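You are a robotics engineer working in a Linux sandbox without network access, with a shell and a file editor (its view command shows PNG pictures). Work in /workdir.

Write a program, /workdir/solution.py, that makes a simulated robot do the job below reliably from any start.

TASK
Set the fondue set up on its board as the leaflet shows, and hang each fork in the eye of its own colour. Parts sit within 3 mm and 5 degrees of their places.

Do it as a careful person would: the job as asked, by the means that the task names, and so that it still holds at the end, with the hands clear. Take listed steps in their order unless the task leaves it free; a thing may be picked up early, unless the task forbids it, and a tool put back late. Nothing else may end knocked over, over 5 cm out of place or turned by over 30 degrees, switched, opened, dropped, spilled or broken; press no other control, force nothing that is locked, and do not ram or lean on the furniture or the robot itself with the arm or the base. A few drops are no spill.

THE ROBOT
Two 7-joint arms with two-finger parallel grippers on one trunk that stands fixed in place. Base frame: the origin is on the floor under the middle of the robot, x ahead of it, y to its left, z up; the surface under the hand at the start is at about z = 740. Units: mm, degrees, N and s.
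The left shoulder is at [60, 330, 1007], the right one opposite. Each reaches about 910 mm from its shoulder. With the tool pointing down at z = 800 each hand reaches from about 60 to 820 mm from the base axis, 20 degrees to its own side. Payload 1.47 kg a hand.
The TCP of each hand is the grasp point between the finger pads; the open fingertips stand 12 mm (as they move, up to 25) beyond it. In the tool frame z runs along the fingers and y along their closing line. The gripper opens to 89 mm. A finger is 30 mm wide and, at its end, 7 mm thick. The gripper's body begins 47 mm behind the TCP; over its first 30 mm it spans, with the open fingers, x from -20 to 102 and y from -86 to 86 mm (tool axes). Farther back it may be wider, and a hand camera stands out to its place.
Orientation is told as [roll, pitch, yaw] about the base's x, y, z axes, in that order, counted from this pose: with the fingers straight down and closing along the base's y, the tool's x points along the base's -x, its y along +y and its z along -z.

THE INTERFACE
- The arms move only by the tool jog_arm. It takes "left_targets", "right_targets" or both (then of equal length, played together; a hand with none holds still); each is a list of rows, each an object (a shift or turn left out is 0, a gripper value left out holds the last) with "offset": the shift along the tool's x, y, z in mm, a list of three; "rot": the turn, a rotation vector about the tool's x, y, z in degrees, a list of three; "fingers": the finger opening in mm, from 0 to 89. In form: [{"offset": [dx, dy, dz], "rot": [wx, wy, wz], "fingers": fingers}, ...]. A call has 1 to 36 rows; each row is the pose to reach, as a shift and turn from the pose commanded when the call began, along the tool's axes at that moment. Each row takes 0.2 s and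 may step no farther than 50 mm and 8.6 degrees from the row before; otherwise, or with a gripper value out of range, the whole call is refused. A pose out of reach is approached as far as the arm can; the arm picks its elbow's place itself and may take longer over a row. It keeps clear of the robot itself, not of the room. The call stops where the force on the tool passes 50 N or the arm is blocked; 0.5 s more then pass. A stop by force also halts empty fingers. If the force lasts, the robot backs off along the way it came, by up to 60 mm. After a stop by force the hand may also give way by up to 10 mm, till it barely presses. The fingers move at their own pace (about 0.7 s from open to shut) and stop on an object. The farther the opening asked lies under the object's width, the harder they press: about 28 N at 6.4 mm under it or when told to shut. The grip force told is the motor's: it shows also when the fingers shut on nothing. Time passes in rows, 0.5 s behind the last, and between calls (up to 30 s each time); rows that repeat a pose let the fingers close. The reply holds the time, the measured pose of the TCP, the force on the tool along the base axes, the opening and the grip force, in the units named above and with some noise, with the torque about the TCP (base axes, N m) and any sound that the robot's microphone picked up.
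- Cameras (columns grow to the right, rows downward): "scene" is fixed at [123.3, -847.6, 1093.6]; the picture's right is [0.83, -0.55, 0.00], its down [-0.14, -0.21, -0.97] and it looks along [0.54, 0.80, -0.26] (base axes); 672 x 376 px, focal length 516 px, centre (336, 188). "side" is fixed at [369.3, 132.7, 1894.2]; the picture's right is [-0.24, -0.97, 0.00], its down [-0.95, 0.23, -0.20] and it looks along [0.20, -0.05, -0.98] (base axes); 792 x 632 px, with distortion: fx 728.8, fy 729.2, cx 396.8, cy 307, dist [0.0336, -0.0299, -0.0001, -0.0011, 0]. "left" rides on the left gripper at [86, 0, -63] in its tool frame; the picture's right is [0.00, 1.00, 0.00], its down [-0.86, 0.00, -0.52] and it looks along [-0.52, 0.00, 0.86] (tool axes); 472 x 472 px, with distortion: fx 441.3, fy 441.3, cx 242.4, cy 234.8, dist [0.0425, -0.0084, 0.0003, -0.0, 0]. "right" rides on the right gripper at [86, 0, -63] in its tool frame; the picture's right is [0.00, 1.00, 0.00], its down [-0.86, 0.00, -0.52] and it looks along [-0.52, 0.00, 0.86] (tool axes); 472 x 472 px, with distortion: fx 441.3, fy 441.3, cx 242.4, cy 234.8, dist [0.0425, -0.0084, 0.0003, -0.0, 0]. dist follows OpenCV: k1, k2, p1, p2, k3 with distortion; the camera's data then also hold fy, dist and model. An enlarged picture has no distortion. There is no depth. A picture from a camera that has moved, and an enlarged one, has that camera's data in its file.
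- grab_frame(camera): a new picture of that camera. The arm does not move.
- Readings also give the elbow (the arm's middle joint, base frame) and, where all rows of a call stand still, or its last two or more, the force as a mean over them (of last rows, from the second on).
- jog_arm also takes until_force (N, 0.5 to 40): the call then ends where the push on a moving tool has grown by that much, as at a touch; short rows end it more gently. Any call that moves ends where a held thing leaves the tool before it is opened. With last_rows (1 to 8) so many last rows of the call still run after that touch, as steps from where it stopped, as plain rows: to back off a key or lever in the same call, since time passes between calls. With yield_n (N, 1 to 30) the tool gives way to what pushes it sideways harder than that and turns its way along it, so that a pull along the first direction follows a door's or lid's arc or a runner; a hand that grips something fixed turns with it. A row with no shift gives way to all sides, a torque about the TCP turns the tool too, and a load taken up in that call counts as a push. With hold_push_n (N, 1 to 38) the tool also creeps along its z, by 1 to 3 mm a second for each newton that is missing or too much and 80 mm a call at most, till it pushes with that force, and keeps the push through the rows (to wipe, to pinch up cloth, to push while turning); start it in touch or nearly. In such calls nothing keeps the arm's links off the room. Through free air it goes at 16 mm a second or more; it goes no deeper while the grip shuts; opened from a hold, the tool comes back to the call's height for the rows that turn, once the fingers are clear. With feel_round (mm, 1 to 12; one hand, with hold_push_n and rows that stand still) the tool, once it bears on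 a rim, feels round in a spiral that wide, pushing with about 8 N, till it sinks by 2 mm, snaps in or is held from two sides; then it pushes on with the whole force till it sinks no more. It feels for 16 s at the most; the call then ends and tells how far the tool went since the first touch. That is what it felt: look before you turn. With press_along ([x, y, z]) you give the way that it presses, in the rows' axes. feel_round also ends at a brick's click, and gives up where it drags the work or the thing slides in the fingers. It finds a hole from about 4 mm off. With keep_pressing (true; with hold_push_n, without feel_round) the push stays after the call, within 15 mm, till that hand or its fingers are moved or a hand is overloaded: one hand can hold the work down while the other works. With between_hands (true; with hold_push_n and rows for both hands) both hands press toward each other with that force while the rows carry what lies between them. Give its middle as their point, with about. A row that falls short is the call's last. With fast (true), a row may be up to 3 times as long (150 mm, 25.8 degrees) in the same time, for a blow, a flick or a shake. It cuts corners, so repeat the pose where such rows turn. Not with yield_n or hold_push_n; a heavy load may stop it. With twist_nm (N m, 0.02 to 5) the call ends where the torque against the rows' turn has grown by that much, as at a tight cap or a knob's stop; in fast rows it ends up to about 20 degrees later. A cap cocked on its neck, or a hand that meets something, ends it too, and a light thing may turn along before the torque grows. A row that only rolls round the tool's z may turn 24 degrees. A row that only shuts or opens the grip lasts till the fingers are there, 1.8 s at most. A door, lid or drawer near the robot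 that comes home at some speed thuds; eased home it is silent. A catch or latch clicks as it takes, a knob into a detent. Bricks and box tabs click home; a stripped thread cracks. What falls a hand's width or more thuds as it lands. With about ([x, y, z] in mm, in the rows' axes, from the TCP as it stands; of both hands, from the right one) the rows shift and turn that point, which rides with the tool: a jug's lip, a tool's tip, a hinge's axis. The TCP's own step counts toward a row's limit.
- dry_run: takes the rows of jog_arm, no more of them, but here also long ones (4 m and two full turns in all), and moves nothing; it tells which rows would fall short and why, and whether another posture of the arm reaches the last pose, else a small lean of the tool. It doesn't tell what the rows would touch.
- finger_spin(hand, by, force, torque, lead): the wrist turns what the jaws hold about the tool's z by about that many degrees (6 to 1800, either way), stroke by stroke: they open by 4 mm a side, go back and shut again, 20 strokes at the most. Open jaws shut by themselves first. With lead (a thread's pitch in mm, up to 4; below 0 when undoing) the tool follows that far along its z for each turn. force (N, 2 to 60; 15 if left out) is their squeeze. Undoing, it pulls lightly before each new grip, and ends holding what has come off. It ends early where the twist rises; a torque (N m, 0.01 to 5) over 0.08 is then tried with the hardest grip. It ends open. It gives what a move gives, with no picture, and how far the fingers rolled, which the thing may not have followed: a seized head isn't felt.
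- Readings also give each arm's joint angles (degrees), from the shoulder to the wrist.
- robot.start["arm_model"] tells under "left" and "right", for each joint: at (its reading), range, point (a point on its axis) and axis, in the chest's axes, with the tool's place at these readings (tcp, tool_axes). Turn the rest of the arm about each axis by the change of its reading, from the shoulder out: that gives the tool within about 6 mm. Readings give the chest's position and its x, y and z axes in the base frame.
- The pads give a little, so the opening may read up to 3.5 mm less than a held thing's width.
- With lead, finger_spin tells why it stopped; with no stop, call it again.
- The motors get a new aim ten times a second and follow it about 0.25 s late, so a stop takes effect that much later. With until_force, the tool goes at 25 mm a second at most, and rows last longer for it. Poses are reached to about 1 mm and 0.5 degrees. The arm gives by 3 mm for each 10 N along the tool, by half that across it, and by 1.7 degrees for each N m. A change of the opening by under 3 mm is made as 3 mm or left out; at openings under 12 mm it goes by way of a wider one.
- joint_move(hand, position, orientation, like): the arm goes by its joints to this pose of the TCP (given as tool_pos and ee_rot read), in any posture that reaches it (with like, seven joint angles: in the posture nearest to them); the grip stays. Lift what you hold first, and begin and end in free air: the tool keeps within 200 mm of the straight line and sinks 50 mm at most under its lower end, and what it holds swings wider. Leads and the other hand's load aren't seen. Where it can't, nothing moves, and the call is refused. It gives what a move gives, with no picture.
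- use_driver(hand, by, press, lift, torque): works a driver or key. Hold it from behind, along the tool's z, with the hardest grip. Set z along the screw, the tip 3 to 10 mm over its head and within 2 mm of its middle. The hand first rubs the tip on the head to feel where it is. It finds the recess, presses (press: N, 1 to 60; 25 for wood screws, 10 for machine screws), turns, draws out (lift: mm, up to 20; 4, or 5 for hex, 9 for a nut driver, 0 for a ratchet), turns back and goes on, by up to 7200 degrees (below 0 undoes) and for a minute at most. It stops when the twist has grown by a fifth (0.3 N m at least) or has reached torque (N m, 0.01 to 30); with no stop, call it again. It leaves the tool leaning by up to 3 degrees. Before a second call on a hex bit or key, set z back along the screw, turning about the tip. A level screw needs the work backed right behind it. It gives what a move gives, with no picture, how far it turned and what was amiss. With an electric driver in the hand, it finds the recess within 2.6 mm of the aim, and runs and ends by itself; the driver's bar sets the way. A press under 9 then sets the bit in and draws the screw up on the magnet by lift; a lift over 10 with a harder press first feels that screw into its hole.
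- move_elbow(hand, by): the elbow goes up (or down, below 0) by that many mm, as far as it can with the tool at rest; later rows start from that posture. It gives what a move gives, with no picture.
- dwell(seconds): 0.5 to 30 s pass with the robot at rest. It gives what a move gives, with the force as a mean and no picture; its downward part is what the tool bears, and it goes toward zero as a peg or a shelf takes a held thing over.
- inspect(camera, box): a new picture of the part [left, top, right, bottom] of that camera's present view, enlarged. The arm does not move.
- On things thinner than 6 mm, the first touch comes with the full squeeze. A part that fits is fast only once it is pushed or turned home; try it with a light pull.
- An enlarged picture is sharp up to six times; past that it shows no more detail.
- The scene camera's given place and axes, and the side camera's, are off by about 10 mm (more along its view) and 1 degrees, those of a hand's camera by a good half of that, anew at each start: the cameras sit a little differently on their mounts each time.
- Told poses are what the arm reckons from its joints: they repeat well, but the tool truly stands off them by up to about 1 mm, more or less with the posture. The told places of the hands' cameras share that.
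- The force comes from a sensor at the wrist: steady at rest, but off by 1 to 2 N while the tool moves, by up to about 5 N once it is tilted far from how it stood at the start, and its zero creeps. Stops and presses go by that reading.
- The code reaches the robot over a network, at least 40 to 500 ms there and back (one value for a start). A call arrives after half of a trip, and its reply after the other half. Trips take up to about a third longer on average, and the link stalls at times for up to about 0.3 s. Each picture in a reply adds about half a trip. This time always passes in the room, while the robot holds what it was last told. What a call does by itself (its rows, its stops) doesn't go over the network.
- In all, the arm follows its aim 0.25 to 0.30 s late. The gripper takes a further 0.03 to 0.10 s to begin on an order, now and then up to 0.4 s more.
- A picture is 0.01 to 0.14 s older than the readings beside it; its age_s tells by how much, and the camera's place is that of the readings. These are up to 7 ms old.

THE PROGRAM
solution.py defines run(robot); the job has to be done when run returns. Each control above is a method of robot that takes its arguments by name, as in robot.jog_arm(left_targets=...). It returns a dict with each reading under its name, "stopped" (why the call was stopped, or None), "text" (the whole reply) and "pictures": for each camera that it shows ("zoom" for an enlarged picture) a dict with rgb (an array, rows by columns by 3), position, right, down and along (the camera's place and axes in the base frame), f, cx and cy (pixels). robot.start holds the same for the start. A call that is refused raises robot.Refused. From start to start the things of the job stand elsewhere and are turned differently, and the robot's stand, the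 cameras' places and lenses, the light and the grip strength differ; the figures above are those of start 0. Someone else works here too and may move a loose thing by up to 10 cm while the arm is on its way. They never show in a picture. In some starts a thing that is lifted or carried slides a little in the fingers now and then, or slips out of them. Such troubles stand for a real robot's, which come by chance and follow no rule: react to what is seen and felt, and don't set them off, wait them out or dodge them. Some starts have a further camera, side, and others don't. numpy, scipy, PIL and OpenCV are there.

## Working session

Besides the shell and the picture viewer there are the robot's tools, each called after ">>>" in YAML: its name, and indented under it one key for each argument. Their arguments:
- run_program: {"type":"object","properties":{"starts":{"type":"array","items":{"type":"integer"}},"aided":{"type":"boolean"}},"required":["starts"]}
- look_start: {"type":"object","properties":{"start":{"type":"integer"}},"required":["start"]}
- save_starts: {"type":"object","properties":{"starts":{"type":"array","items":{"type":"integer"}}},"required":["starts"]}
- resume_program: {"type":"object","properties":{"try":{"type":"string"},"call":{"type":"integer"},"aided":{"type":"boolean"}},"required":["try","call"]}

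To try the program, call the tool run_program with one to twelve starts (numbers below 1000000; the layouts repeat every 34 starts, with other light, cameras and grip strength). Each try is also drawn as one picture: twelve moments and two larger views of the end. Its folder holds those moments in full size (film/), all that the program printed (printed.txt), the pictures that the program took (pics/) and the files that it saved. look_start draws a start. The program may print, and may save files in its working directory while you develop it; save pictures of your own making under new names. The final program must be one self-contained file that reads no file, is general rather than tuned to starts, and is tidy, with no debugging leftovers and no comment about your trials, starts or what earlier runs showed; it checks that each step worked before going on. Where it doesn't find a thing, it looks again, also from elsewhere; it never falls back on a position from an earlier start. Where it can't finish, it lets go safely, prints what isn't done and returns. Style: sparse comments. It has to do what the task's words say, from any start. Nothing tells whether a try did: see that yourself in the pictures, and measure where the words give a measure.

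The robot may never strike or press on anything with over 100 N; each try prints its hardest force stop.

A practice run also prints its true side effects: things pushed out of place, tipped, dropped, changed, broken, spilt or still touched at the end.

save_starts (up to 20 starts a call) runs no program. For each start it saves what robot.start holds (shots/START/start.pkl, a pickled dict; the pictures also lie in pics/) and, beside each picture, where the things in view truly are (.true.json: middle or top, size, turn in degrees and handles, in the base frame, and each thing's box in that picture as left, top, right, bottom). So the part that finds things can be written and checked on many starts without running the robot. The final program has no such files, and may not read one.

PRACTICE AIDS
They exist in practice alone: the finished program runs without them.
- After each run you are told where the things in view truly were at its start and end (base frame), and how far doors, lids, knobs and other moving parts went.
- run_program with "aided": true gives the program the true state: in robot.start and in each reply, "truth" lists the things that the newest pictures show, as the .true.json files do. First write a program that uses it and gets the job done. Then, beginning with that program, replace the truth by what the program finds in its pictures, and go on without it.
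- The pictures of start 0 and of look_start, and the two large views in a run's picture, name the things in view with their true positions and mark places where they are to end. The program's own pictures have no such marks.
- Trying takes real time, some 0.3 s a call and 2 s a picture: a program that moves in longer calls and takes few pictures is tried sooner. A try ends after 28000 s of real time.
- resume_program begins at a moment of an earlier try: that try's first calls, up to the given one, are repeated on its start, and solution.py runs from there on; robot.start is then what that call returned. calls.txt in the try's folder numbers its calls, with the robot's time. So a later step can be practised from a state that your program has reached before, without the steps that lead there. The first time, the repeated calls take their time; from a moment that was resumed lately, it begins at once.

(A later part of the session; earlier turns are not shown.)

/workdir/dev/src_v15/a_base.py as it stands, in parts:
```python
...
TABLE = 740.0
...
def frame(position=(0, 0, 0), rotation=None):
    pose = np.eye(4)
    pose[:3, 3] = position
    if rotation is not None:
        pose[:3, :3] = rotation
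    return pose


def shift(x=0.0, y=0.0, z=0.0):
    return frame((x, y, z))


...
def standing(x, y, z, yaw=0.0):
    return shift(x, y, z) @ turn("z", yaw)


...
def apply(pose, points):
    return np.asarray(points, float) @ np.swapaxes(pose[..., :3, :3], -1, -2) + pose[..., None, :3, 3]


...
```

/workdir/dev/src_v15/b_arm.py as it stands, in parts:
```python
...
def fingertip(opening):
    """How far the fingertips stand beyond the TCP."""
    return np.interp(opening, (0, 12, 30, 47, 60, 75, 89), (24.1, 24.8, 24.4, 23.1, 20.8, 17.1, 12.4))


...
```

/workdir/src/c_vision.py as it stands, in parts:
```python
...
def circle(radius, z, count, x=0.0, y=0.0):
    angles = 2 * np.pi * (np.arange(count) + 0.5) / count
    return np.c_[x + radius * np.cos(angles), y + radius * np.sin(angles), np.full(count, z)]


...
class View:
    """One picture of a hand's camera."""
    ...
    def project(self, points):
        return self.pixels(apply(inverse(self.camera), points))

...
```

>>> run_program:
  starts: [33,3,4,7,8,22,24,30,25,6]
  aided: true

```text
start 33: the program ran to its end; ended at 360 s after 183 calls; force stops 0; side effects: none; picture: runs/060_start33/film.png
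truly, at the start (base frame, mm): fondue board middle [671.0, 44.0, 812.0], turned -93.0 degrees; stove leg middle [741.0, -190.0, 785.0], turned -90.0 degrees; stove leg middle [741.0, -230.0, 785.0], turned -90.0 degrees; stove leg middle [741.0, -270.0, 785.0], turned -90.0 degrees; burner bowl middle [512.0, 179.0, 753.0], turned -60.0 degrees; fuel tin middle [437.0, -253.0, 756.0], turned -127.0 degrees; burner cover middle [464.0, -26.0, 747.0], turned 69.0 degrees; burner snuffer middle [649.0, -411.0, 752.0], turned 4.0 degrees; stove ring middle [528.0, 337.0, 756.0], turned -89.0 degrees; fondue pot middle [704.0, 521.0, 775.0], turned -105.0 degrees; splash guard middle [756.0, 324.0, 753.0], turned -84.0 degrees; red fondue fork middle [590.0, -277.0, 761.0], turned -82.0 degrees; yellow fondue fork middle [577.0, -176.0, 761.0], turned -82.0 degrees; green fondue fork middle [599.0, -345.0, 761.0], turned -82.0 degrees; blue fondue fork middle [586.0, -244.0, 761.0], turned -82.0 degrees; white fondue fork middle [581.0, -210.0, 761.0], turned -82.0 degrees
truly, at the end (base frame, mm): fondue board middle [671.0, 44.0, 812.0], turned -93.0 degrees; stove leg middle [735.0, 103.0, 800.0], turned 83.0 degrees; stove leg middle [741.0, -230.0, 785.0], turned -90.0 degrees; stove leg middle [741.0, -270.0, 785.0], turned -90.0 degrees; burner bowl middle [674.0, 105.0, 773.0], turned -62.0 degrees; fuel tin middle [437.0, -253.0, 756.0], turned -127.0 degrees; burner cover middle [464.0, -26.0, 747.0], turned 69.0 degrees; burner snuffer middle [649.0, -411.0, 752.0], turned 4.0 degrees; stove ring middle [528.0, 337.0, 756.0], turned -89.0 degrees; fondue pot middle [704.0, 521.0, 775.0], turned -105.0 degrees; splash guard middle [756.0, 324.0, 753.0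], turned -84.0 degrees; red fondue fork middle [590.0, -278.0, 761.0], turned -82.0 degrees; yellow fondue fork middle [576.0, -177.0, 761.0], turned -82.0 degrees; green fondue fork middle [599.0, -345.0, 761.0], turned -82.0 degrees; blue fondue fork middle [585.0, -244.0, 761.0], turned -82.0 degrees; white fondue fork middle [586.0, -214.0, 761.0], turned 103.0 degrees
[60]   slat [521.6 336.2] -90
[60] BELIEF [84. 10.]
[71]   SETBACK look burner_bowl in watch_board: the board has been moved 0.03/1.00
[77]   set down burner bowl [511.3 179.  740. ] lean 0
[99]   found burner bowl loose rel [ -64.3 -165.7  -20. ] lean 0.0 yaw 93.1 err[ 0.2  0.2 -0. ] 
[121] done burner bowl None
[136] DROP leg 1 [ 704. -205.  746.] (1, -180, 0.7)
[137]   SETBACK look leg_1 in transfer: forced drop 
[156]   found leg 1 loose rel [309.6 -21.1 -15.5] lean 71.2 yaw 94.9 err[37.1  0.5  5.5] 
[180] done leg 1 None
Not done: fuel tin, burner cover, snuffer, leg 2, leg 3, stove ring, pot, splash guard, green fork, yellow fork, blue fork, red fork, white fork, purple fork
rss 319 time 359

start 3: the program ran to its end; ended at 621 s after 308 calls; force stops 0; side effects: none; picture: runs/060_start3/film.png
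truly, at the start (base frame, mm): fondue board middle [660.0, -50.0, 812.0], turned -90.0 degrees; stove leg middle [722.0, -305.0, 785.0], turned -96.0 degrees; stove leg middle [717.0, -345.0, 785.0], turned -96.0 degrees; stove leg middle [713.0, -384.0, 785.0], turned -96.0 degrees; burner bowl middle [495.0, -41.0, 753.0], turned 170.0 degrees; fuel tin middle [455.0, -179.0, 756.0], turned -111.0 degrees; burner cover middle [495.0, 59.0, 747.0], turned -7.0 degrees; burner snuffer middle [749.0, -563.0, 752.0], turned 147.0 degrees; stove ring middle [484.0, 214.0, 756.0], turned -88.0 degrees; fondue pot middle [641.0, 409.0, 775.0], turned 96.0 degrees; splash guard middle [709.0, 235.0, 753.0], turned -86.0 degrees; red fondue fork middle [556.0, -360.0, 761.0], turned -102.0 degrees; yellow fondue fork middle [577.0, -260.0, 761.0], turned -102.0 degrees; green fondue fork middle [541.0, -426.0, 761.0], turned -102.0 degrees; blue fondue fork middle [563.0, -327.0, 761.0], turned -102.0 degrees; white fondue fork middle [570.0, -294.0, 761.0], turned -102.0 degrees
truly, at the end (base frame, mm): fondue board middle [660.0, -50.0, 812.0], turned -90.0 degrees; stove leg middle [722.0, 12.0, 800.0], turned 135.0 degrees; stove leg middle [717.0, -345.0, 785.0], turned -96.0 degrees; stove leg middle [713.0, -384.0, 785.0], turned -96.0 degrees; burner bowl middle [661.0, 11.0, 773.0], turned -117.0 degrees; fuel tin middle [455.0, -179.0, 756.0], turned -111.0 degrees; burner cover middle [495.0, 59.0, 747.0], turned -7.0 degrees; burner snuffer middle [749.0, -563.0, 752.0], turned 147.0 degrees; stove ring middle [484.0, 214.0, 756.0], turned -88.0 degrees; fondue pot middle [641.0, 409.0, 775.0], turned 96.0 degrees; splash guard middle [709.0, 235.0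, 753.0], turned -86.0 degrees; red fondue fork middle [660.0, -186.0, 862.0], turned 119.0 degrees; yellow fondue fork middle [577.0, -260.0, 761.0], turned -102.0 degrees; green fondue fork middle [541.0, -426.0, 761.0], turned -102.0 degrees; blue fondue fork middle [550.0, -325.0, 761.0], turned -119.0 degrees; white fondue fork middle [570.0, -293.0, 761.0], turned -103.0 degrees
[59]   slat [476.8 215.6] -86
[59] BELIEF [-64.  21.]
[63]   SETBACK look burner_bowl in watch_board: the board has been moved 0.07/1.00
[99]   found burner bowl loose rel [  52.7 -164.8  -20. ] lean 0.0 yaw 89.9 err[ 0.9 -0.6 -0. ] 
[121] done burner bowl None
[135] DROP leg 1 [ 677. -376.  746.] (2, -180, 0.3)
[136]   SETBACK look leg_1 in transfer: forced drop 
[149]   found leg 1 loose rel [381.4 -52.1 -14.1] lean 77.2 yaw 77.4 err[37.3 -7.9  8.9] 
[149]   RESCUE None
[149] ASIDE red fork
[154]   SETBACK look red_fork in confirm: it is not as it was 0.93/0.40
[166]   found red fork loose rel [ 160.8 -162.3 -159. ] lean 90.0 yaw 77.6 err[-0.7  0.3 -0. ] 
[181]   set down red fork [ 520.  -510.   746.5] lean 90
[194]   found red fork loose rel [ 323.2 -139.3 -173.5] lean 90.0 yaw 89.6 err[ 1.  -0.1  1.5] 
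[194]   aside gave None
[194]   RESCUE (True, 58.0, 'right')
[212]   set down leg 1 [520.  330.  745.9] lean 77
[225]   found leg 1 loose rel [-321.8 -176.7  -14. ] lean 90.0 yaw 149.7 err[21.  35.1  8. ] 
[241]   set down leg 1 [520. 330. 746.] lean 90
[253]   found leg 1 loose rel [-318.9 -201.3  -14. ] lean 90.0 yaw 90.3 err[40.5  0.1  8. ] 
[278] done leg 1 None
[307] done red fork None
Not done: fuel tin, burner cover, snuffer, leg 2, leg 3, stove ring, pot, splash guard, green fork, yellow fork, blue fork, white fork, purple fork
rss 319 time 621

start 4: the program ran to its end; ended at 387 s after 239 calls; force stops 0; side effects: none; picture: runs/060_start4/film.png
truly, at the start (base frame, mm): fondue board middle [572.0, 97.0, 812.0], turned -91.0 degrees; stove leg middle [653.0, -138.0, 785.0], turned -77.0 degrees; stove leg middle [661.0, -177.0, 785.0], turned -77.0 degrees; stove leg middle [670.0, -216.0, 785.0], turned -77.0 degrees; burner bowl middle [387.0, 148.0, 753.0], turned -118.0 degrees; fuel tin middle [375.0, 1.0, 756.0], turned 94.0 degrees; burner cover middle [333.0, -143.0, 747.0], turned 39.0 degrees; burner snuffer middle [457.0, -409.0, 752.0], turned 133.0 degrees; stove ring middle [367.0, 350.0, 756.0], turned -91.0 degrees; fondue pot middle [501.0, 582.0, 775.0], turned 126.0 degrees; splash guard middle [577.0, 375.0, 753.0], turned -95.0 degrees; red fondue fork middle [509.0, -221.0, 761.0], turned -84.0 degrees; yellow fondue fork middle [499.0, -119.0, 761.0], turned -84.0 degrees; green fondue fork middle [516.0, -288.0, 761.0], turned -84.0 degrees; blue fondue fork middle [506.0, -187.0, 761.0], turned -84.0 degrees; white fondue fork middle [502.0, -153.0, 761.0], turned -84.0 degrees
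truly, at the end (base frame, mm): fondue board middle [572.0, 97.0, 812.0], turned -91.0 degrees; stove leg middle [635.0, 157.0, 800.0], turned -56.0 degrees; stove leg middle [661.0, -177.0, 785.0], turned -77.0 degrees; stove leg middle [670.0, -216.0, 785.0], turned -77.0 degrees; burner bowl middle [573.0, 158.0, 773.0], turned -77.0 degrees; fuel tin middle [375.0, 1.0, 756.0], turned 94.0 degrees; burner cover middle [333.0, -143.0, 747.0], turned 39.0 degrees; burner snuffer middle [457.0, -409.0, 752.0], turned 133.0 degrees; stove ring middle [367.0, 350.0, 756.0], turned -91.0 degrees; fondue pot middle [501.0, 582.0, 775.0], turned 126.0 degrees; splash guard middle [577.0, 375.0, 753.0], turned -95.0 degrees; red fondue fork middle [509.0, -221.0, 761.0], turned -84.0 degrees; yellow fondue fork middle [499.0, -119.0, 761.0], turned -84.0 degrees; green fondue fork middle [516.0, -288.0, 761.0], turned -84.0 degrees; blue fondue fork middle [506.0, -187.0, 761.0], turned -84.0 degrees; white fondue fork middle [502.0, -153.0, 761.0], turned -84.0 degrees
[91]   slat [361.2 352.4] 89
[91] BELIEF [-69. -24.]
[97]   SETBACK look burner_bowl in watch_board: the board has been moved 0.03/1.00
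[156]   found burner bowl loose rel [  13.8 -185.8  -20. ] lean 0.0 yaw 91.4 err[-0.4  0.6 -0. ] 
[177] done burner bowl None
[194]   set down leg 1 [ 651.7 -138.1  745. ] lean 0
[194]   SETBACK after leg_1 in transfer: the left hand fell short by 88 mm and 14 degr 
[207]   found leg 1 loose rel [294.5  24.4 -15. ] lean 0.0 yaw 91.0 err[-0.9 -0.4 -0. ] 
[237] done leg 1 None
Not done: fuel tin, burner cover, snuffer, leg 2, leg 3, stove ring, pot, splash guard, green fork, yellow fork, blue fork, red fork, white fork, purple fork
rss 408 time 387

start 7: the program ran to its end; ended at 415 s after 206 calls; force stops 0; side effects: none; picture: runs/060_start7/film.png
truly, at the start (base frame, mm): fondue board middle [657.0, -5.0, 812.0], turned -89.0 degrees; stove leg middle [704.0, -238.0, 785.0], turned -67.0 degrees; stove leg middle [720.0, -275.0, 785.0], turned -67.0 degrees; stove leg middle [736.0, -312.0, 785.0], turned -67.0 degrees; burner bowl middle [441.0, 37.0, 753.0], turned 0.0 degrees; fuel tin middle [455.0, -165.0, 756.0], turned -128.0 degrees; burner cover middle [433.0, -63.0, 747.0], turned -149.0 degrees; burner snuffer middle [894.0, -239.0, 752.0], turned -16.0 degrees; stove ring middle [508.0, 256.0, 756.0], turned -97.0 degrees; fondue pot middle [751.0, 465.0, 775.0], turned -43.0 degrees; splash guard middle [698.0, 251.0, 753.0], turned -89.0 degrees; red fondue fork middle [553.0, -361.0, 761.0], turned -91.0 degrees; yellow fondue fork middle [555.0, -259.0, 761.0], turned -91.0 degrees; green fondue fork middle [551.0, -429.0, 761.0], turned -91.0 degrees; blue fondue fork middle [554.0, -327.0, 761.0], turned -91.0 degrees; white fondue fork middle [555.0, -293.0, 761.0], turned -91.0 degrees
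truly, at the end (base frame, mm): fondue board middle [657.0, -5.0, 812.0], turned -89.0 degrees; stove leg middle [718.0, 58.0, 800.0], turned 117.0 degrees; stove leg middle [720.0, -275.0, 785.0], turned -67.0 degrees; stove leg middle [736.0, -312.0, 785.0], turned -67.0 degrees; burner bowl middle [657.0, 57.0, 773.0], turned 13.0 degrees; fuel tin middle [455.0, -165.0, 756.0], turned -128.0 degrees; burner cover middle [433.0, -63.0, 747.0], turned -149.0 degrees; burner snuffer middle [894.0, -239.0, 752.0], turned -16.0 degrees; stove ring middle [508.0, 256.0, 756.0], turned -97.0 degrees; fondue pot middle [751.0, 465.0, 775.0], turned -43.0 degrees; splash guard middle [698.0, 251.0, 753.0], turned -89.0 degrees; red fondue fork middle [553.0, -361.0, 761.0], turned -91.0 degrees; yellow fondue fork middle [555.0, -259.0, 761.0], turned -91.0 degrees; green fondue fork middle [551.0, -429.0, 761.0], turned -91.0 degrees; blue fondue fork middle [554.0, -327.0, 761.0], turned -91.0 degrees; white fondue fork middle [555.0, -293.0, 761.0], turned -91.0 degrees
[59]   slat [501.1 236.2] -98
[59] BELIEF [ 86. -10.]
[70]   SETBACK look burner_bowl in watch_board: the board has been moved 0.05/1.00
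[76]   set down burner bowl [441.3  36.4 740. ] lean 0
[99]   found burner bowl loose rel [  18.8 -215.   -20. ] lean 0.0 yaw 89.5 err[-0.1 -0.4 -0. ] 
[121] done burner bowl None
[135] DROP leg 1 [ 687. -308.  746.] (1, -190, 0.7)
[136]   SETBACK look leg_1 in transfer: forced drop 
[150]   found leg 1 loose rel [364.8 -36.6 -14. ] lean 90.0 yaw 94.0 err[39.4  2.8  7. ] 
[150]   RESCUE (True, 22.0, 'right')
[167]   set down leg 1 [ 550. -510.  746.] lean 90
[181]   found leg 1 loose rel [ 566.3 -173.5  -14. ] lean 90.0 yaw 71.7 err[ 38.3 -12.9   7. ] 
[203] done leg 1 None
Not done: fuel tin, burner cover, snuffer, leg 2, leg 3, stove ring, pot, splash guard, green fork, yellow fork, blue fork, red fork, white fork, purple fork
rss 326 time 415

start 8: the program ran to its end; ended at 632 s after 340 calls; force stops 0; side effects: none; picture: runs/060_start8/film.png
truly, at the start (base frame, mm): fondue board middle [610.0, -100.0, 812.0], turned -90.0 degrees; stove leg middle [677.0, -316.0, 785.0], turned -88.0 degrees; stove leg middle [679.0, -356.0, 785.0], turned -88.0 degrees; stove leg middle [681.0, -396.0, 785.0], turned -88.0 degrees; burner bowl middle [434.0, -168.0, 753.0], turned -147.0 degrees; fuel tin middle [414.0, -256.0, 756.0], turned 55.0 degrees; burner cover middle [406.0, -53.0, 747.0], turned 62.0 degrees; burner snuffer middle [705.0, -504.0, 752.0], turned 46.0 degrees; stove ring middle [454.0, 153.0, 756.0], turned -108.0 degrees; fondue pot middle [678.0, 395.0, 775.0], turned 93.0 degrees; splash guard middle [640.0, 168.0, 753.0], turned -99.0 degrees; red fondue fork middle [518.0, -477.0, 761.0], turned -94.0 degrees; yellow fondue fork middle [525.0, -375.0, 761.0], turned -94.0 degrees; green fondue fork middle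 [513.0, -545.0, 761.0], turned -94.0 degrees; blue fondue fork middle [520.0, -443.0, 761.0], turned -94.0 degrees; white fondue fork middle [522.0, -409.0, 761.0], turned -94.0 degrees
truly, at the end (base frame, mm): fondue board middle [610.0, -100.0, 812.0], turned -90.0 degrees; stove leg middle [672.0, -38.0, 800.0], turned 44.0 degrees; stove leg middle [679.0, -356.0, 785.0], turned -88.0 degrees; stove leg middle [681.0, -396.0, 785.0], turned -88.0 degrees; burner bowl middle [610.0, -38.0, 773.0], turned 158.0 degrees; fuel tin middle [414.0, -256.0, 756.0], turned 55.0 degrees; burner cover middle [406.0, -53.0, 747.0], turned 62.0 degrees; burner snuffer middle [705.0, -504.0, 752.0], turned 46.0 degrees; stove ring middle [454.0, 153.0, 756.0], turned -108.0 degrees; fondue pot middle [678.0, 395.0, 775.0], turned 93.0 degrees; splash guard middle [640.0, 168.0, 753.0], turned -99.0 degrees; red fondue fork middle [519.0, -477.0, 761.0], turned -95.0 degrees; yellow fondue fork middle [521.0, -382.0, 761.0], turned -108.0 degrees; green fondue fork middle [513.0, -545.0, 761.0], turned -95.0 degrees; blue fondue fork middle [524.0, -438.0, 761.0], turned 179.0 degrees; white fondue fork middle [579.0, -183.0, 862.0], turned 106.0 degrees
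[60]   slat [447.4 155.6] 72
[60] BELIEF [21. 47.]
[73]   SETBACK sight burner_bowl in sight: the board has been moved 0.71/0.86 0.71/0.86 0.01/1.00
[79]   set down burner bowl [ 433.9 -167.9  740. ] lean 0
[102]   found burner bowl loose rel [ 130.8 -176.1  -20. ] lean 0.0 yaw 90.3 err[-0.1 -0.1  0. ] 
[125] done burner bowl None
[138] DROP leg 1 [ 656. -429.  746.] (1, -190, 0.7)
[139]   SETBACK look leg_1 in transfer: forced drop 
[152]   found leg 1 loose rel [358.8 -19.6 -14. ] lean 90.0 yaw 91.3 err[-29.9  -1.3   1. ] 
[152]   RESCUE None
[152] ASIDE white fork
[161]   SETBACK look white_fork in pick: the fingers met something 6 mm short of it 
[173]   found white fork loose rel [ 221.1 -110.6 -159. ] lean 90.0 yaw 84.5 err[ 0.   0.3 -0. ] 
[182]   SETBACK look white_fork in pick: the fingers met something 8 mm short of it 
[195]   found white fork loose rel [ 221.2 -110.5 -159. ] lean 90.0 yaw 84.5 err[ 0.1  0.2 -0. ] 
[214]   set down white fork [460.  270.  746.5] lean 90
[226]   found white fork loose rel [-452.4 -121.5 -173.5] lean 90.0 yaw 89.5 err[-1.8  0.9  1.5] 
[226]   aside gave None
[226]   RESCUE (True, 46.0, 'right')
[242]   set down leg 1 [ 550. -300.  746.] lean 90
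[255]   found leg 1 loose rel [ 276.8 -120.3  -14. ] lean 90.0 yaw 71.3 err[ 37.8 -12.8   8. ] 
[275]   set down leg 1 [520. 330. 746.] lean 90
[288]   found leg 1 loose rel [-367.4 -154.3  -14. ] lean 90.0 yaw 89.7 err[39.4 -0.4  8. ] 
[313] done leg 1 None
[338] done white fork None
Not done: fuel tin, burner cover, snuffer, leg 2, leg 3, stove ring, pot, splash guard, green fork, yellow fork, blue fork, red fork, purple fork
rss 325 time 632

start 22: the program ran to its end; ended at 582 s after 311 calls; force stops 0; side effects: none; picture: runs/060_start22/film.png
truly, at the start (base frame, mm): fondue board middle [714.0, 43.0, 812.0], turned 93.0 degrees; stove leg middle [766.0, -170.0, 785.0], turned -93.0 degrees; stove leg middle [764.0, -210.0, 785.0], turned -93.0 degrees; stove leg middle [762.0, -249.0, 785.0], turned -93.0 degrees; burner bowl middle [476.0, 121.0, 753.0], turned 97.0 degrees; fuel tin middle [556.0, -61.0, 756.0], turned -39.0 degrees; burner cover middle [461.0, 4.0, 747.0], turned 139.0 degrees; burner snuffer middle [813.0, -418.0, 752.0], turned 24.0 degrees; stove ring middle [516.0, 289.0, 756.0], turned -94.0 degrees; fondue pot middle [701.0, 523.0, 775.0], turned -159.0 degrees; splash guard middle [721.0, 291.0, 753.0], turned -85.0 degrees; red fondue fork middle [621.0, -310.0, 761.0], turned -88.0 degrees; yellow fondue fork middle [618.0, -208.0, 761.0], turned -88.0 degrees; green fondue fork middle [623.0, -378.0, 761.0], turned -88.0 degrees; blue fondue fork middle [620.0, -276.0, 761.0], turned -88.0 degrees; white fondue fork middle [619.0, -242.0, 761.0], turned -88.0 degrees
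truly, at the end (base frame, mm): fondue board middle [714.0, 43.0, 812.0], turned 93.0 degrees; stove leg middle [745.0, 36.0, 800.0], turned 102.0 degrees; stove leg middle [764.0, -210.0, 785.0], turned -93.0 degrees; stove leg middle [762.0, -249.0, 785.0], turned -93.0 degrees; burner bowl middle [717.0, -20.0, 773.0], turned 126.0 degrees; fuel tin middle [556.0, -61.0, 756.0], turned -39.0 degrees; burner cover middle [461.0, 4.0, 747.0], turned 139.0 degrees; burner snuffer middle [813.0, -418.0, 752.0], turned 24.0 degrees; stove ring middle [516.0, 289.0, 756.0], turned -94.0 degrees; fondue pot middle [701.0, 523.0, 775.0], turned -159.0 degrees; splash guard middle [721.0, 291.0, 753.0], turned -85.0 degrees; red fondue fork middle [708.0, 179.0, 862.0], turned 143.0 degrees; yellow fondue fork middle [618.0, -208.0, 761.0], turned -88.0 degrees; green fondue fork middle [623.0, -378.0, 761.0], turned -88.0 degrees; blue fondue fork middle [711.0, 106.0, 862.0], turned 109.0 degrees; white fondue fork middle [619.0, -242.0, 761.0], turned -88.0 degrees
[62]   slat [504.5 289.5] -94
[62] BELIEF [52. 38.]
[73]   SETBACK look burner_bowl in watch_board: the board has been moved 0.07/1.00
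[79]   set down burner bowl [476.3 120.9 740. ] lean 0
[101]   found burner bowl loose rel [151.2 232.5 -20. ] lean 0.0 yaw -92.8 err[ 0.2  0.4 -0. ] 
[135] done burner bowl None
[147] DROP leg 1 [ 743. -282.  746.] (2, -180, 0.7)
[148]   SETBACK look leg_1 in transfer: forced drop 
[163]   found leg 1 loose rel [-318.3   28.2  -14.9] lean 70.8 yaw -77.3 err[33.6  9.6  7.1] 
[163]   RESCUE None
[163] ASIDE red fork
[169]   SETBACK look red_fork in confirm: it is not as it was 0.92/0.49
[181]   found red fork loose rel [-482.1  167.5 -159. ] lean 90.0 yaw -91.1 err[-0.   0.7 -0. ] 
[196]   set down red fork [ 550.  -450.   746.5] lean 90
[209]   found red fork loose rel [-620.3  185.3 -173.5] lean 90.0 yaw -93.4 err[ 0.9 -0.1  1.5] 
[209]   aside gave None
[209]   RESCUE None
[209] ASIDE blue fork
[225]   set down blue fork [ 550.  -510.   746.5] lean 90
[238]   found blue fork loose rel [-608.7  190.8 -173.5] lean 90.0 yaw -92.7 err[ 0.4 -0.7  1.5] 
[238]   aside gave None
[259] done leg 1 None
[285] done red fork None
[309] done blue fork None
Not done: fuel tin, burner cover, snuffer, leg 2, leg 3, stove ring, pot, splash guard, purple fork, white fork, yellow fork, green fork
rss 332 time 581

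start 24: the program ran to its end; ended at 384 s after 196 calls; force stops 0; side effects: none; picture: runs/060_start24/film.png
truly, at the start (base frame, mm): fondue board middle [590.0, -5.0, 812.0], turned -89.0 degrees; stove leg middle [705.0, -243.0, 785.0], turned -84.0 degrees; stove leg middle [709.0, -283.0, 785.0], turned -84.0 degrees; stove leg middle [713.0, -323.0, 785.0], turned -84.0 degrees; burner bowl middle [413.0, 81.0, 753.0], turned 56.0 degrees; fuel tin middle [408.0, -65.0, 756.0], turned 85.0 degrees; burner cover middle [404.0, -174.0, 747.0], turned 38.0 degrees; burner snuffer middle [777.0, -478.0, 752.0], turned 157.0 degrees; stove ring middle [420.0, 231.0, 756.0], turned -93.0 degrees; fondue pot middle [618.0, 493.0, 775.0], turned -131.0 degrees; splash guard middle [642.0, 249.0, 753.0], turned -84.0 degrees; red fondue fork middle [554.0, -346.0, 761.0], turned -99.0 degrees; yellow fondue fork middle [569.0, -246.0, 761.0], turned -99.0 degrees; green fondue fork middle [543.0, -414.0, 761.0], turned -99.0 degrees; blue fondue fork middle [559.0, -313.0, 761.0], turned -99.0 degrees; white fondue fork middle [564.0, -279.0, 761.0], turned -99.0 degrees
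truly, at the end (base frame, mm): fondue board middle [590.0, -5.0, 812.0], turned -89.0 degrees; stove leg middle [651.0, 58.0, 800.0], turned 130.0 degrees; stove leg middle [710.0, -283.0, 785.0], turned -84.0 degrees; stove leg middle [714.0, -323.0, 785.0], turned -84.0 degrees; burner bowl middle [589.0, 57.0, 773.0], turned 43.0 degrees; fuel tin middle [408.0, -65.0, 756.0], turned 85.0 degrees; burner cover middle [404.0, -174.0, 747.0], turned 38.0 degrees; burner snuffer middle [777.0, -478.0, 752.0], turned 157.0 degrees; stove ring middle [420.0, 231.0, 756.0], turned -93.0 degrees; fondue pot middle [618.0, 493.0, 775.0], turned -131.0 degrees; splash guard middle [642.0, 249.0, 753.0], turned -84.0 degrees; red fondue fork middle [554.0, -346.0, 761.0], turned -99.0 degrees; yellow fondue fork middle [569.0, -246.0, 761.0], turned -99.0 degrees; green fondue fork middle [543.0, -414.0, 761.0], turned -99.0 degrees; blue fondue fork middle [559.0, -312.0, 761.0], turned -97.0 degrees; white fondue fork middle [564.0, -279.0, 761.0], turned -99.0 degrees
[60]   slat [415.4 231.9] 88
[60] BELIEF [-81.  -4.]
[65]   SETBACK look burner_bowl in watch_board: the board has been moved -0.03/1.00
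[91]   found burner bowl loose rel [ -26.7 -176.1  -20. ] lean 0.0 yaw 89.2 err[ 0.   0.2 -0. ] 
[116] done burner bowl None
[129] DROP leg 1 [ 678. -342.  746.] (2, -180, 0.7)
[130]   SETBACK look leg_1 in transfer: forced drop 
[144]   found leg 1 loose rel [399.3  15.4 -15. ] lean 71.6 yaw 77.6 err[36.4 -8.1  6. ] 
[160]   set down leg 1 [ 520. -480.  746.] lean 90
[172]   found leg 1 loose rel [ 534.  -138.7  -14. ] lean 90.0 yaw 89.1 err[39.3 -0.   8. ] 
[194] done leg 1 None
Not done: fuel tin, burner cover, snuffer, leg 2, leg 3, stove ring, pot, splash guard, green fork, yellow fork, blue fork, red fork, white fork, purple fork
rss 319 time 383

start 30: the program ran to its end; ended at 767 s after 444 calls; force stops 0; side effects: none; picture: runs/060_start30/film.png
truly, at the start (base frame, mm): fondue board middle [507.0, -5.0, 812.0], turned -90.0 degrees; stove leg middle [634.0, -241.0, 785.0], turned -87.0 degrees; stove leg middle [636.0, -281.0, 785.0], turned -87.0 degrees; stove leg middle [638.0, -321.0, 785.0], turned -87.0 degrees; burner bowl middle [504.0, 423.0, 753.0], turned -93.0 degrees; fuel tin middle [348.0, 42.0, 756.0], turned -31.0 degrees; burner cover middle [345.0, -125.0, 747.0], turned -22.0 degrees; burner snuffer middle [653.0, -395.0, 752.0], turned 76.0 degrees; stove ring middle [405.0, 265.0, 756.0], turned -91.0 degrees; fondue pot middle [760.0, 361.0, 775.0], turned 81.0 degrees; splash guard middle [560.0, 275.0, 753.0], turned -90.0 degrees; red fondue fork middle [471.0, -311.0, 761.0], turned -98.0 degrees; yellow fondue fork middle [485.0, -210.0, 761.0], turned -98.0 degrees; green fondue fork middle [462.0, -379.0, 761.0], turned -98.0 degrees; blue fondue fork middle [476.0, -278.0, 761.0], turned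 -98.0 degrees; white fondue fork middle [480.0, -244.0, 761.0], turned -98.0 degrees
truly, at the end (base frame, mm): fondue board middle [507.0, -5.0, 812.0], turned -90.0 degrees; stove leg middle [569.0, 57.0, 800.0], turned 86.0 degrees; stove leg middle [636.0, -281.0, 785.0], turned -87.0 degrees; stove leg middle [637.0, -321.0, 785.0], turned -87.0 degrees; burner bowl middle [507.0, 57.0, 773.0], turned -136.0 degrees; fuel tin middle [348.0, 42.0, 756.0], turned -31.0 degrees; burner cover middle [345.0, -125.0, 747.0], turned -22.0 degrees; burner snuffer middle [653.0, -395.0, 752.0], turned 76.0 degrees; stove ring middle [405.0, 265.0, 756.0], turned -91.0 degrees; fondue pot middle [760.0, 361.0, 775.0], turned 81.0 degrees; splash guard middle [560.0, 275.0, 753.0], turned -90.0 degrees; red fondue fork middle [465.0, -335.0, 761.0], turned -105.0 degrees; yellow fondue fork middle [490.0, -233.0, 761.0], turned -106.0 degrees; green fondue fork middle [449.0, -400.0, 761.0], turned -105.0 degrees; blue fondue fork middle [473.0, -302.0, 761.0], turned -104.0 degrees; white fondue fork middle [478.0, -88.0, 862.0], turned 90.0 degrees
[61]   slat [393.6 266.1] -92
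[61] BELIEF [-14. -69.]
[73]   SETBACK look burner_bowl in watch_board: the board has been moved 0.07/1.00
[79]   set down burner bowl [504.1 423.3 740. ] lean 0
[101]   found burner bowl loose rel [-365.8   -3.7  -20. ] lean 0.0 yaw 90.0 err[-0.4 -0.2 -0. ] 
[131] done burner bowl None
[145] DROP leg 1 [ 599. -286.  746.] (1, -180, 0.3)
[146]   SETBACK look leg_1 in transfer: forced drop 
[160]   found leg 1 loose rel [341.9  22.  -14.6] lean 77.2 yaw 72.2 err[ 36.  -11.    6.4] 
[160]   RESCUE None
[160] ASIDE white fork
[177]   set down white fork [ 460.  -450.   746.5] lean 90
[190]   found white fork loose rel [ 363.1  -16.8 -172.6] lean 87.5 yaw 89.9 err[-0.5 -0.2  2.4] 
[190]   aside gave None
[190]   RESCUE (True, 46.0, 'right')
[207]   set down leg 1 [ 550.  -510.   745.9] lean 77
[383]   found leg 1 loose rel [562.9 -13.9 -14. ] lean 90.0 yaw 77.6 err[39. -9.  7.] 
[417] done leg 1 None
[442] done white fork None
Not done: fuel tin, burner cover, snuffer, leg 2, leg 3, stove ring, pot, splash guard, green fork, yellow fork, blue fork, red fork, purple fork
rss 350 time 767

start 25: the program ran to its end; ended at 867 s after 448 calls; force stops 0; side effects: none; picture: runs/060_start25/film.png
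truly, at the start (base frame, mm): fondue board middle [560.0, 0.0, 812.0], turned -90.0 degrees; stove leg middle [634.0, -245.0, 785.0], turned -100.0 degrees; stove leg middle [628.0, -284.0, 785.0], turned -100.0 degrees; stove leg middle [621.0, -324.0, 785.0], turned -100.0 degrees; burner bowl middle [354.0, 17.0, 753.0], turned -11.0 degrees; fuel tin middle [346.0, 127.0, 756.0], turned -89.0 degrees; burner cover middle [418.0, -159.0, 747.0], turned -89.0 degrees; burner snuffer middle [717.0, -391.0, 752.0], turned -59.0 degrees; stove ring middle [430.0, 244.0, 756.0], turned -94.0 degrees; fondue pot middle [521.0, 472.0, 775.0], turned -84.0 degrees; splash guard middle [615.0, 294.0, 753.0], turned -71.0 degrees; red fondue fork middle [463.0, -331.0, 761.0], turned -83.0 degrees; yellow fondue fork middle [451.0, -230.0, 761.0], turned -83.0 degrees; green fondue fork middle [472.0, -399.0, 761.0], turned -83.0 degrees; blue fondue fork middle [459.0, -297.0, 761.0], turned -83.0 degrees; white fondue fork middle [455.0, -264.0, 761.0], turned -83.0 degrees
truly, at the end (base frame, mm): fondue board middle [560.0, 0.0, 812.0], turned -90.0 degrees; stove leg middle [552.0, -328.0, 746.0], turned 101.0 degrees; stove leg middle [628.0, -284.0, 785.0], turned -100.0 degrees; stove leg middle [621.0, -324.0, 785.0], turned -100.0 degrees; burner bowl middle [560.0, 62.0, 773.0], turned -23.0 degrees; fuel tin middle [346.0, 127.0, 756.0], turned -89.0 degrees; burner cover middle [418.0, -159.0, 747.0], turned -89.0 degrees; burner snuffer middle [717.0, -391.0, 752.0], turned -59.0 degrees; stove ring middle [430.0, 244.0, 756.0], turned -94.0 degrees; fondue pot middle [521.0, 472.0, 775.0], turned -84.0 degrees; splash guard middle [615.0, 294.0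, 753.0], turned -71.0 degrees; red fondue fork middle [561.0, -136.0, 862.0], turned 97.0 degrees; yellow fondue fork middle [451.0, -230.0, 761.0], turned -83.0 degrees; green fondue fork middle [472.0, -399.0, 761.0], turned -83.0 degrees; blue fondue fork middle [459.0, -297.0, 761.0], turned -83.0 degrees; white fondue fork middle [455.0, -264.0, 761.0], turned -83.0 degrees
[61]   slat [421.9 245.7] -92
[61] BELIEF [-38.  90.]
[65]   SETBACK look burner_bowl in watch_board: the board has been moved 0.02/1.00
[90]   found burner bowl loose rel [  43.7 -205.6  -20. ] lean 0.0 yaw 89.8 err[-0.   0.9  0. ] 
[113] done burner bowl None
[126] DROP leg 1 [ 587. -339.  746.] (3, -180, 0.3)
[127]   SETBACK look leg_1 in transfer: forced drop 
[141]   found leg 1 loose rel [381.9 -33.1 -14. ] lean 90.0 yaw 101.4 err[-31.4   4.6   1. ] 
[151]   SETBACK look leg_1 in pick: the fingers met something 23 mm short of it 
[164]   found leg 1 loose rel [381.4 -33.4 -14. ] lean 90.0 yaw 102.2 err[-31.7   5.1   1. ] 
[164]   RESCUE None
[164] ASIDE red fork
[180]   set down red fork [ 490.  -480.   746.5] lean 90
[193]   found red fork loose rel [ 344.2  -71.  -173.5] lean 90.0 yaw 89.5 err[ 0.7 -0.1  1.5] 
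[193]   aside gave None
[204]   SETBACK look leg_1 in pick: the fingers met something 23 mm short of it 
[420] FAILED leg 1 cap
[446] done red fork None
Not done: fuel tin, burner cover, snuffer, leg 1, leg 2, leg 3, stove ring, pot, splash guard, green fork, yellow fork, blue fork, white fork, purple fork
rss 358 time 867

start 6: the program ran to its end; ended at 912 s after 452 calls; force stops 0; side effects: none; picture: runs/060_start6/film.png
truly, at the start (base frame, mm): fondue board middle [677.0, 96.0, 812.0], turned -91.0 degrees; stove leg middle [742.0, -132.0, 785.0], turned -113.0 degrees; stove leg middle [726.0, -169.0, 785.0], turned -113.0 degrees; stove leg middle [710.0, -205.0, 785.0], turned -113.0 degrees; burner bowl middle [523.0, 19.0, 753.0], turned 76.0 degrees; fuel tin middle [507.0, 105.0, 756.0], turned -151.0 degrees; burner cover middle [410.0, -15.0, 747.0], turned 71.0 degrees; burner snuffer middle [776.0, -358.0, 752.0], turned -4.0 degrees; stove ring middle [484.0, 340.0, 756.0], turned -87.0 degrees; fondue pot middle [494.0, 562.0, 775.0], turned 171.0 degrees; splash guard middle [722.0, 380.0, 753.0], turned -86.0 degrees; red fondue fork middle [549.0, -231.0, 761.0], turned -85.0 degrees; yellow fondue fork middle [540.0, -130.0, 761.0], turned -85.0 degrees; green fondue fork middle [554.0, -299.0, 761.0], turned -85.0 degrees; blue fondue fork middle [546.0, -197.0, 761.0], turned -85.0 degrees; white fondue fork middle [543.0, -163.0, 761.0], turned -85.0 degrees
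truly, at the end (base frame, mm): fondue board middle [677.0, 96.0, 812.0], turned -91.0 degrees; stove leg middle [640.0, -235.0, 746.0], turned -85.0 degrees; stove leg middle [728.0, -168.0, 785.0], turned -113.0 degrees; stove leg middle [712.0, -205.0, 785.0], turned -113.0 degrees; burner bowl middle [678.0, 158.0, 773.0], turned 93.0 degrees; fuel tin middle [507.0, 105.0, 756.0], turned -151.0 degrees; burner cover middle [410.0, -15.0, 747.0], turned 71.0 degrees; burner snuffer middle [776.0, -358.0, 752.0], turned -4.0 degrees; stove ring middle [484.0, 340.0, 756.0], turned -87.0 degrees; fondue pot middle [494.0, 562.0, 775.0], turned 171.0 degrees; splash guard middle [722.0, 380.0, 753.0], turned -86.0 degrees; red fondue fork middle [548.0, -231.0, 761.0], turned -85.0 degrees; yellow fondue fork middle [540.0, -130.0, 761.0], turned -85.0 degrees; green fondue fork middle [554.0, -299.0, 761.0], turned -85.0 degrees; blue fondue fork middle [546.0, -197.0, 761.0], turned -85.0 degrees; white fondue fork middle [543.0, -163.0, 761.0], turned -85.0 degrees
[59]   slat [478.  342.1] -87
[59] BELIEF [-60. -77.]
[63]   SETBACK look burner_bowl in watch_board: the board has been moved 0.06/1.00
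[95]   found burner bowl loose rel [ 144.4 -152.7  -20. ] lean 0.0 yaw 91.4 err[ 0.4 -0.8 -0. ] 
[106]   SETBACK look burner_bowl in pick: the fingers closed to 0 mm 
[121]   found burner bowl loose rel [ 105.1 -212.7  -20. ] lean 0.0 yaw 91.4 err[ 0.3  0.  -0. ] 
[143] done burner bowl None
[157] DROP leg 1 [ 682. -232.  746.] (3, -190, 0.7)
[158]   SETBACK look leg_1 in transfer: forced drop 
[172]   found leg 1 loose rel [389.4 -54.3 -14. ] lean 90.0 yaw 98.7 err[37.9  4.5  8. ] 
[172]   RESCUE (True, 22.0, 'right')
[183]   SETBACK look leg_1 in pick: the fingers met something 24 mm short of it 
[195]   found leg 1 loose rel [391.1 -53.6 -14. ] lean 90.0 yaw 96.3 err[38.6  2.7  8. ] 
[195]   RESCUE (True, 22.0, 'right')
[204]   SETBACK look leg_1 in pick: the fingers met something 24 mm short of it 
[437]   found leg 1 loose rel [391.1 -53.9 -14. ] lean 90.0 yaw 96.4 err[38.2  2.8  8. ] 
[437]   RESCUE (True, 22.0, 'right')
[446]   SETBACK look leg_1 in pick: the fingers met something 24 mm short of it 
[451] FAILED leg 1 cap
Not done: fuel tin, burner cover, snuffer, leg 1, leg 2, leg 3, stove ring, pot, splash guard, green fork, yellow fork, blue fork, red fork, white fork, purple fork
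rss 372 time 912
```

```bash
cd /workdir; cat > dev/blk.py <<'E'
import sys,pickle,glob,json,cv2
import numpy as np
src=''.join(open('/workdir/src/%s.py'%n).read() for n in 'a_base b_arm c_vision d_shapes e_things f_job'.split())
exec(src)
class H: pass
def load(run):
    L=pickle.load(open(run+'/log.pkl','rb'))
    P=[p for p in sorted(glob.glob(run+'/pics/*.png'),key=lambda p:int(p.split('/')[-1].split('_')[0])) if not p.split('/')[-1].startswith('000')]
    return list(zip(L,P))
def view(e,p):
    x=e['extra']; n=e['hand']; rd=e['read']; h=H(); h.mount,h.balance=x['mounts'][n]; h.gap=rd[n+'_finger_gap']; h.pose=frame(rd[n+'_tool_pos'])
    im=cv2.imread(p); return View(dict(e['pic'],rgb=im[...,::-1].copy()),h),cv2.resize(im,None,fx=1.5,fy=1.5)
def poly(im,v,pts,col): cv2.polylines(im,[np.int32((v.project(pts)+.5)*1.5)],True,col,1)
ims=[]
for run,calls in (('runs/060_start6',(172,183)),('runs/060_start25',(193,204))):
    E=[(e,p) for e,p in load(run) if calls[0]<e['call']<=calls[1] and e['tag'].startswith('look')]
    for e,p in E[-2:]:
        v,im=view(e,p); x=e['extra']; a,b=x['things']['leg 2'][0],x['things']['leg 3'][0]
        d=(b-a)[:2,3]; B=standing(*a[:2,3],TABLE+25,np.degrees(np.arctan2(d[1],d[0])))
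        poly(im,v,apply(B,[(65,25,0),(65,-25,0),(-65,-25,0),(-65,25,0)]),(0,0,255))
        for k in(-40,0,40): poly(im,v,apply(B,circle(28,0,24,k)),(255,0,0))
        tool=x['things']['leg 1'][0]@x['grip']@shift(z=-23.5); t=fingertip(22)
        for s in(1,-1): poly(im,v,apply(tool,[(15,s*11,t),(15,s*18,t),(-15,s*18,t),(-15,s*11,t)]),(0,255,255))
        ims.append(im)
cv2.imwrite('dev/m.png',np.vstack([np.hstack(ims[:2]),np.hstack(ims[2:4])]))
last=None
for e,p in load('runs/060_start30'):
    g=[t['centre'][:2] for t in e['truth'] or [] if t['name']=='green fondue fork']
    if g and g!=last: print(e['call'],e['tag'],g,p); last=g
E
python dev/blk.py; grep -n "^\[1[6-9]\|^\[2[0-3]" runs/060_start30/out.txt | cut -c1-170
```

```text
4 survey [[462.0, -379.0]] runs/060_start30/pics/005_left.png
211 find leg_1 [[449.0, -400.0]] runs/060_start30/pics/246_right.png
40:[160 301s]   examine leg 1 4 [ 559. -275.  746.] e0.62 p0.90 lean 77 err[ 36.  -11.    6.4] 
41:[160 301s]   found leg 1 loose rel [341.9  22.  -14.6] lean 77.2 yaw 72.2 err[ 36.  -11.    6.4] 
42:[160 301s]   RESCUE None
43:[160 301s] ASIDE white fork
44:[160 301s] white fork right tilt 0 margin 30
45:[166 314s]   watch 0.81/1.00
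46:[166 314s]   confirm 0.80/0.98 err[-0.2  0.4  0. ]
47:[168 316s]   watch 0.78/1.00
48:[168 316s]   confirm 0.78/1.00 err[ 1.9 -0.1  0. ]
49:[171 321s]   picked gap 3.9 force 20.7
50:[177 338s]   set down white fork [ 460.  -450.   746.5] lean 90
51:[190 357s]   examine white fork 6 [ 462. -450.  747.] e0.80 p0.78 lean 88 err[-0.5 -0.2  2.4] 
52:[190 357s]   found white fork loose rel [ 363.1  -16.8 -172.6] lean 87.5 yaw 89.9 err[-0.5 -0.2  2.4] 
53:[190 357s]   aside gave None
54:[190 357s]   RESCUE (True, 46.0, 'right')
55:[190 357s] leg 1 right tilt 0 margin 13
56:[196 368s]   watch 0.74/1.00
57:[196 368s]   confirm 0.53/0.92 err[ 36.2 -11.3   6.4]
58:[198 370s]   watch 
59:[198 370s]   confirm 0.56/0.94 err[ 36.1 -11.5   6.4]
60:[201 376s]   picked gap 11.7 force 23.4
61:[207 392s]   set down leg 1 [ 550.  -510.   745.9] lean 77
62:[220 411s]   examine leg 1 4 [ 521. -498.  746.] e0.48 p0.97 lean 90 err[39. -9.  7.] 
63:[234 432s]   examine leg 1 1 [ 529. -276.  746.] None 
```

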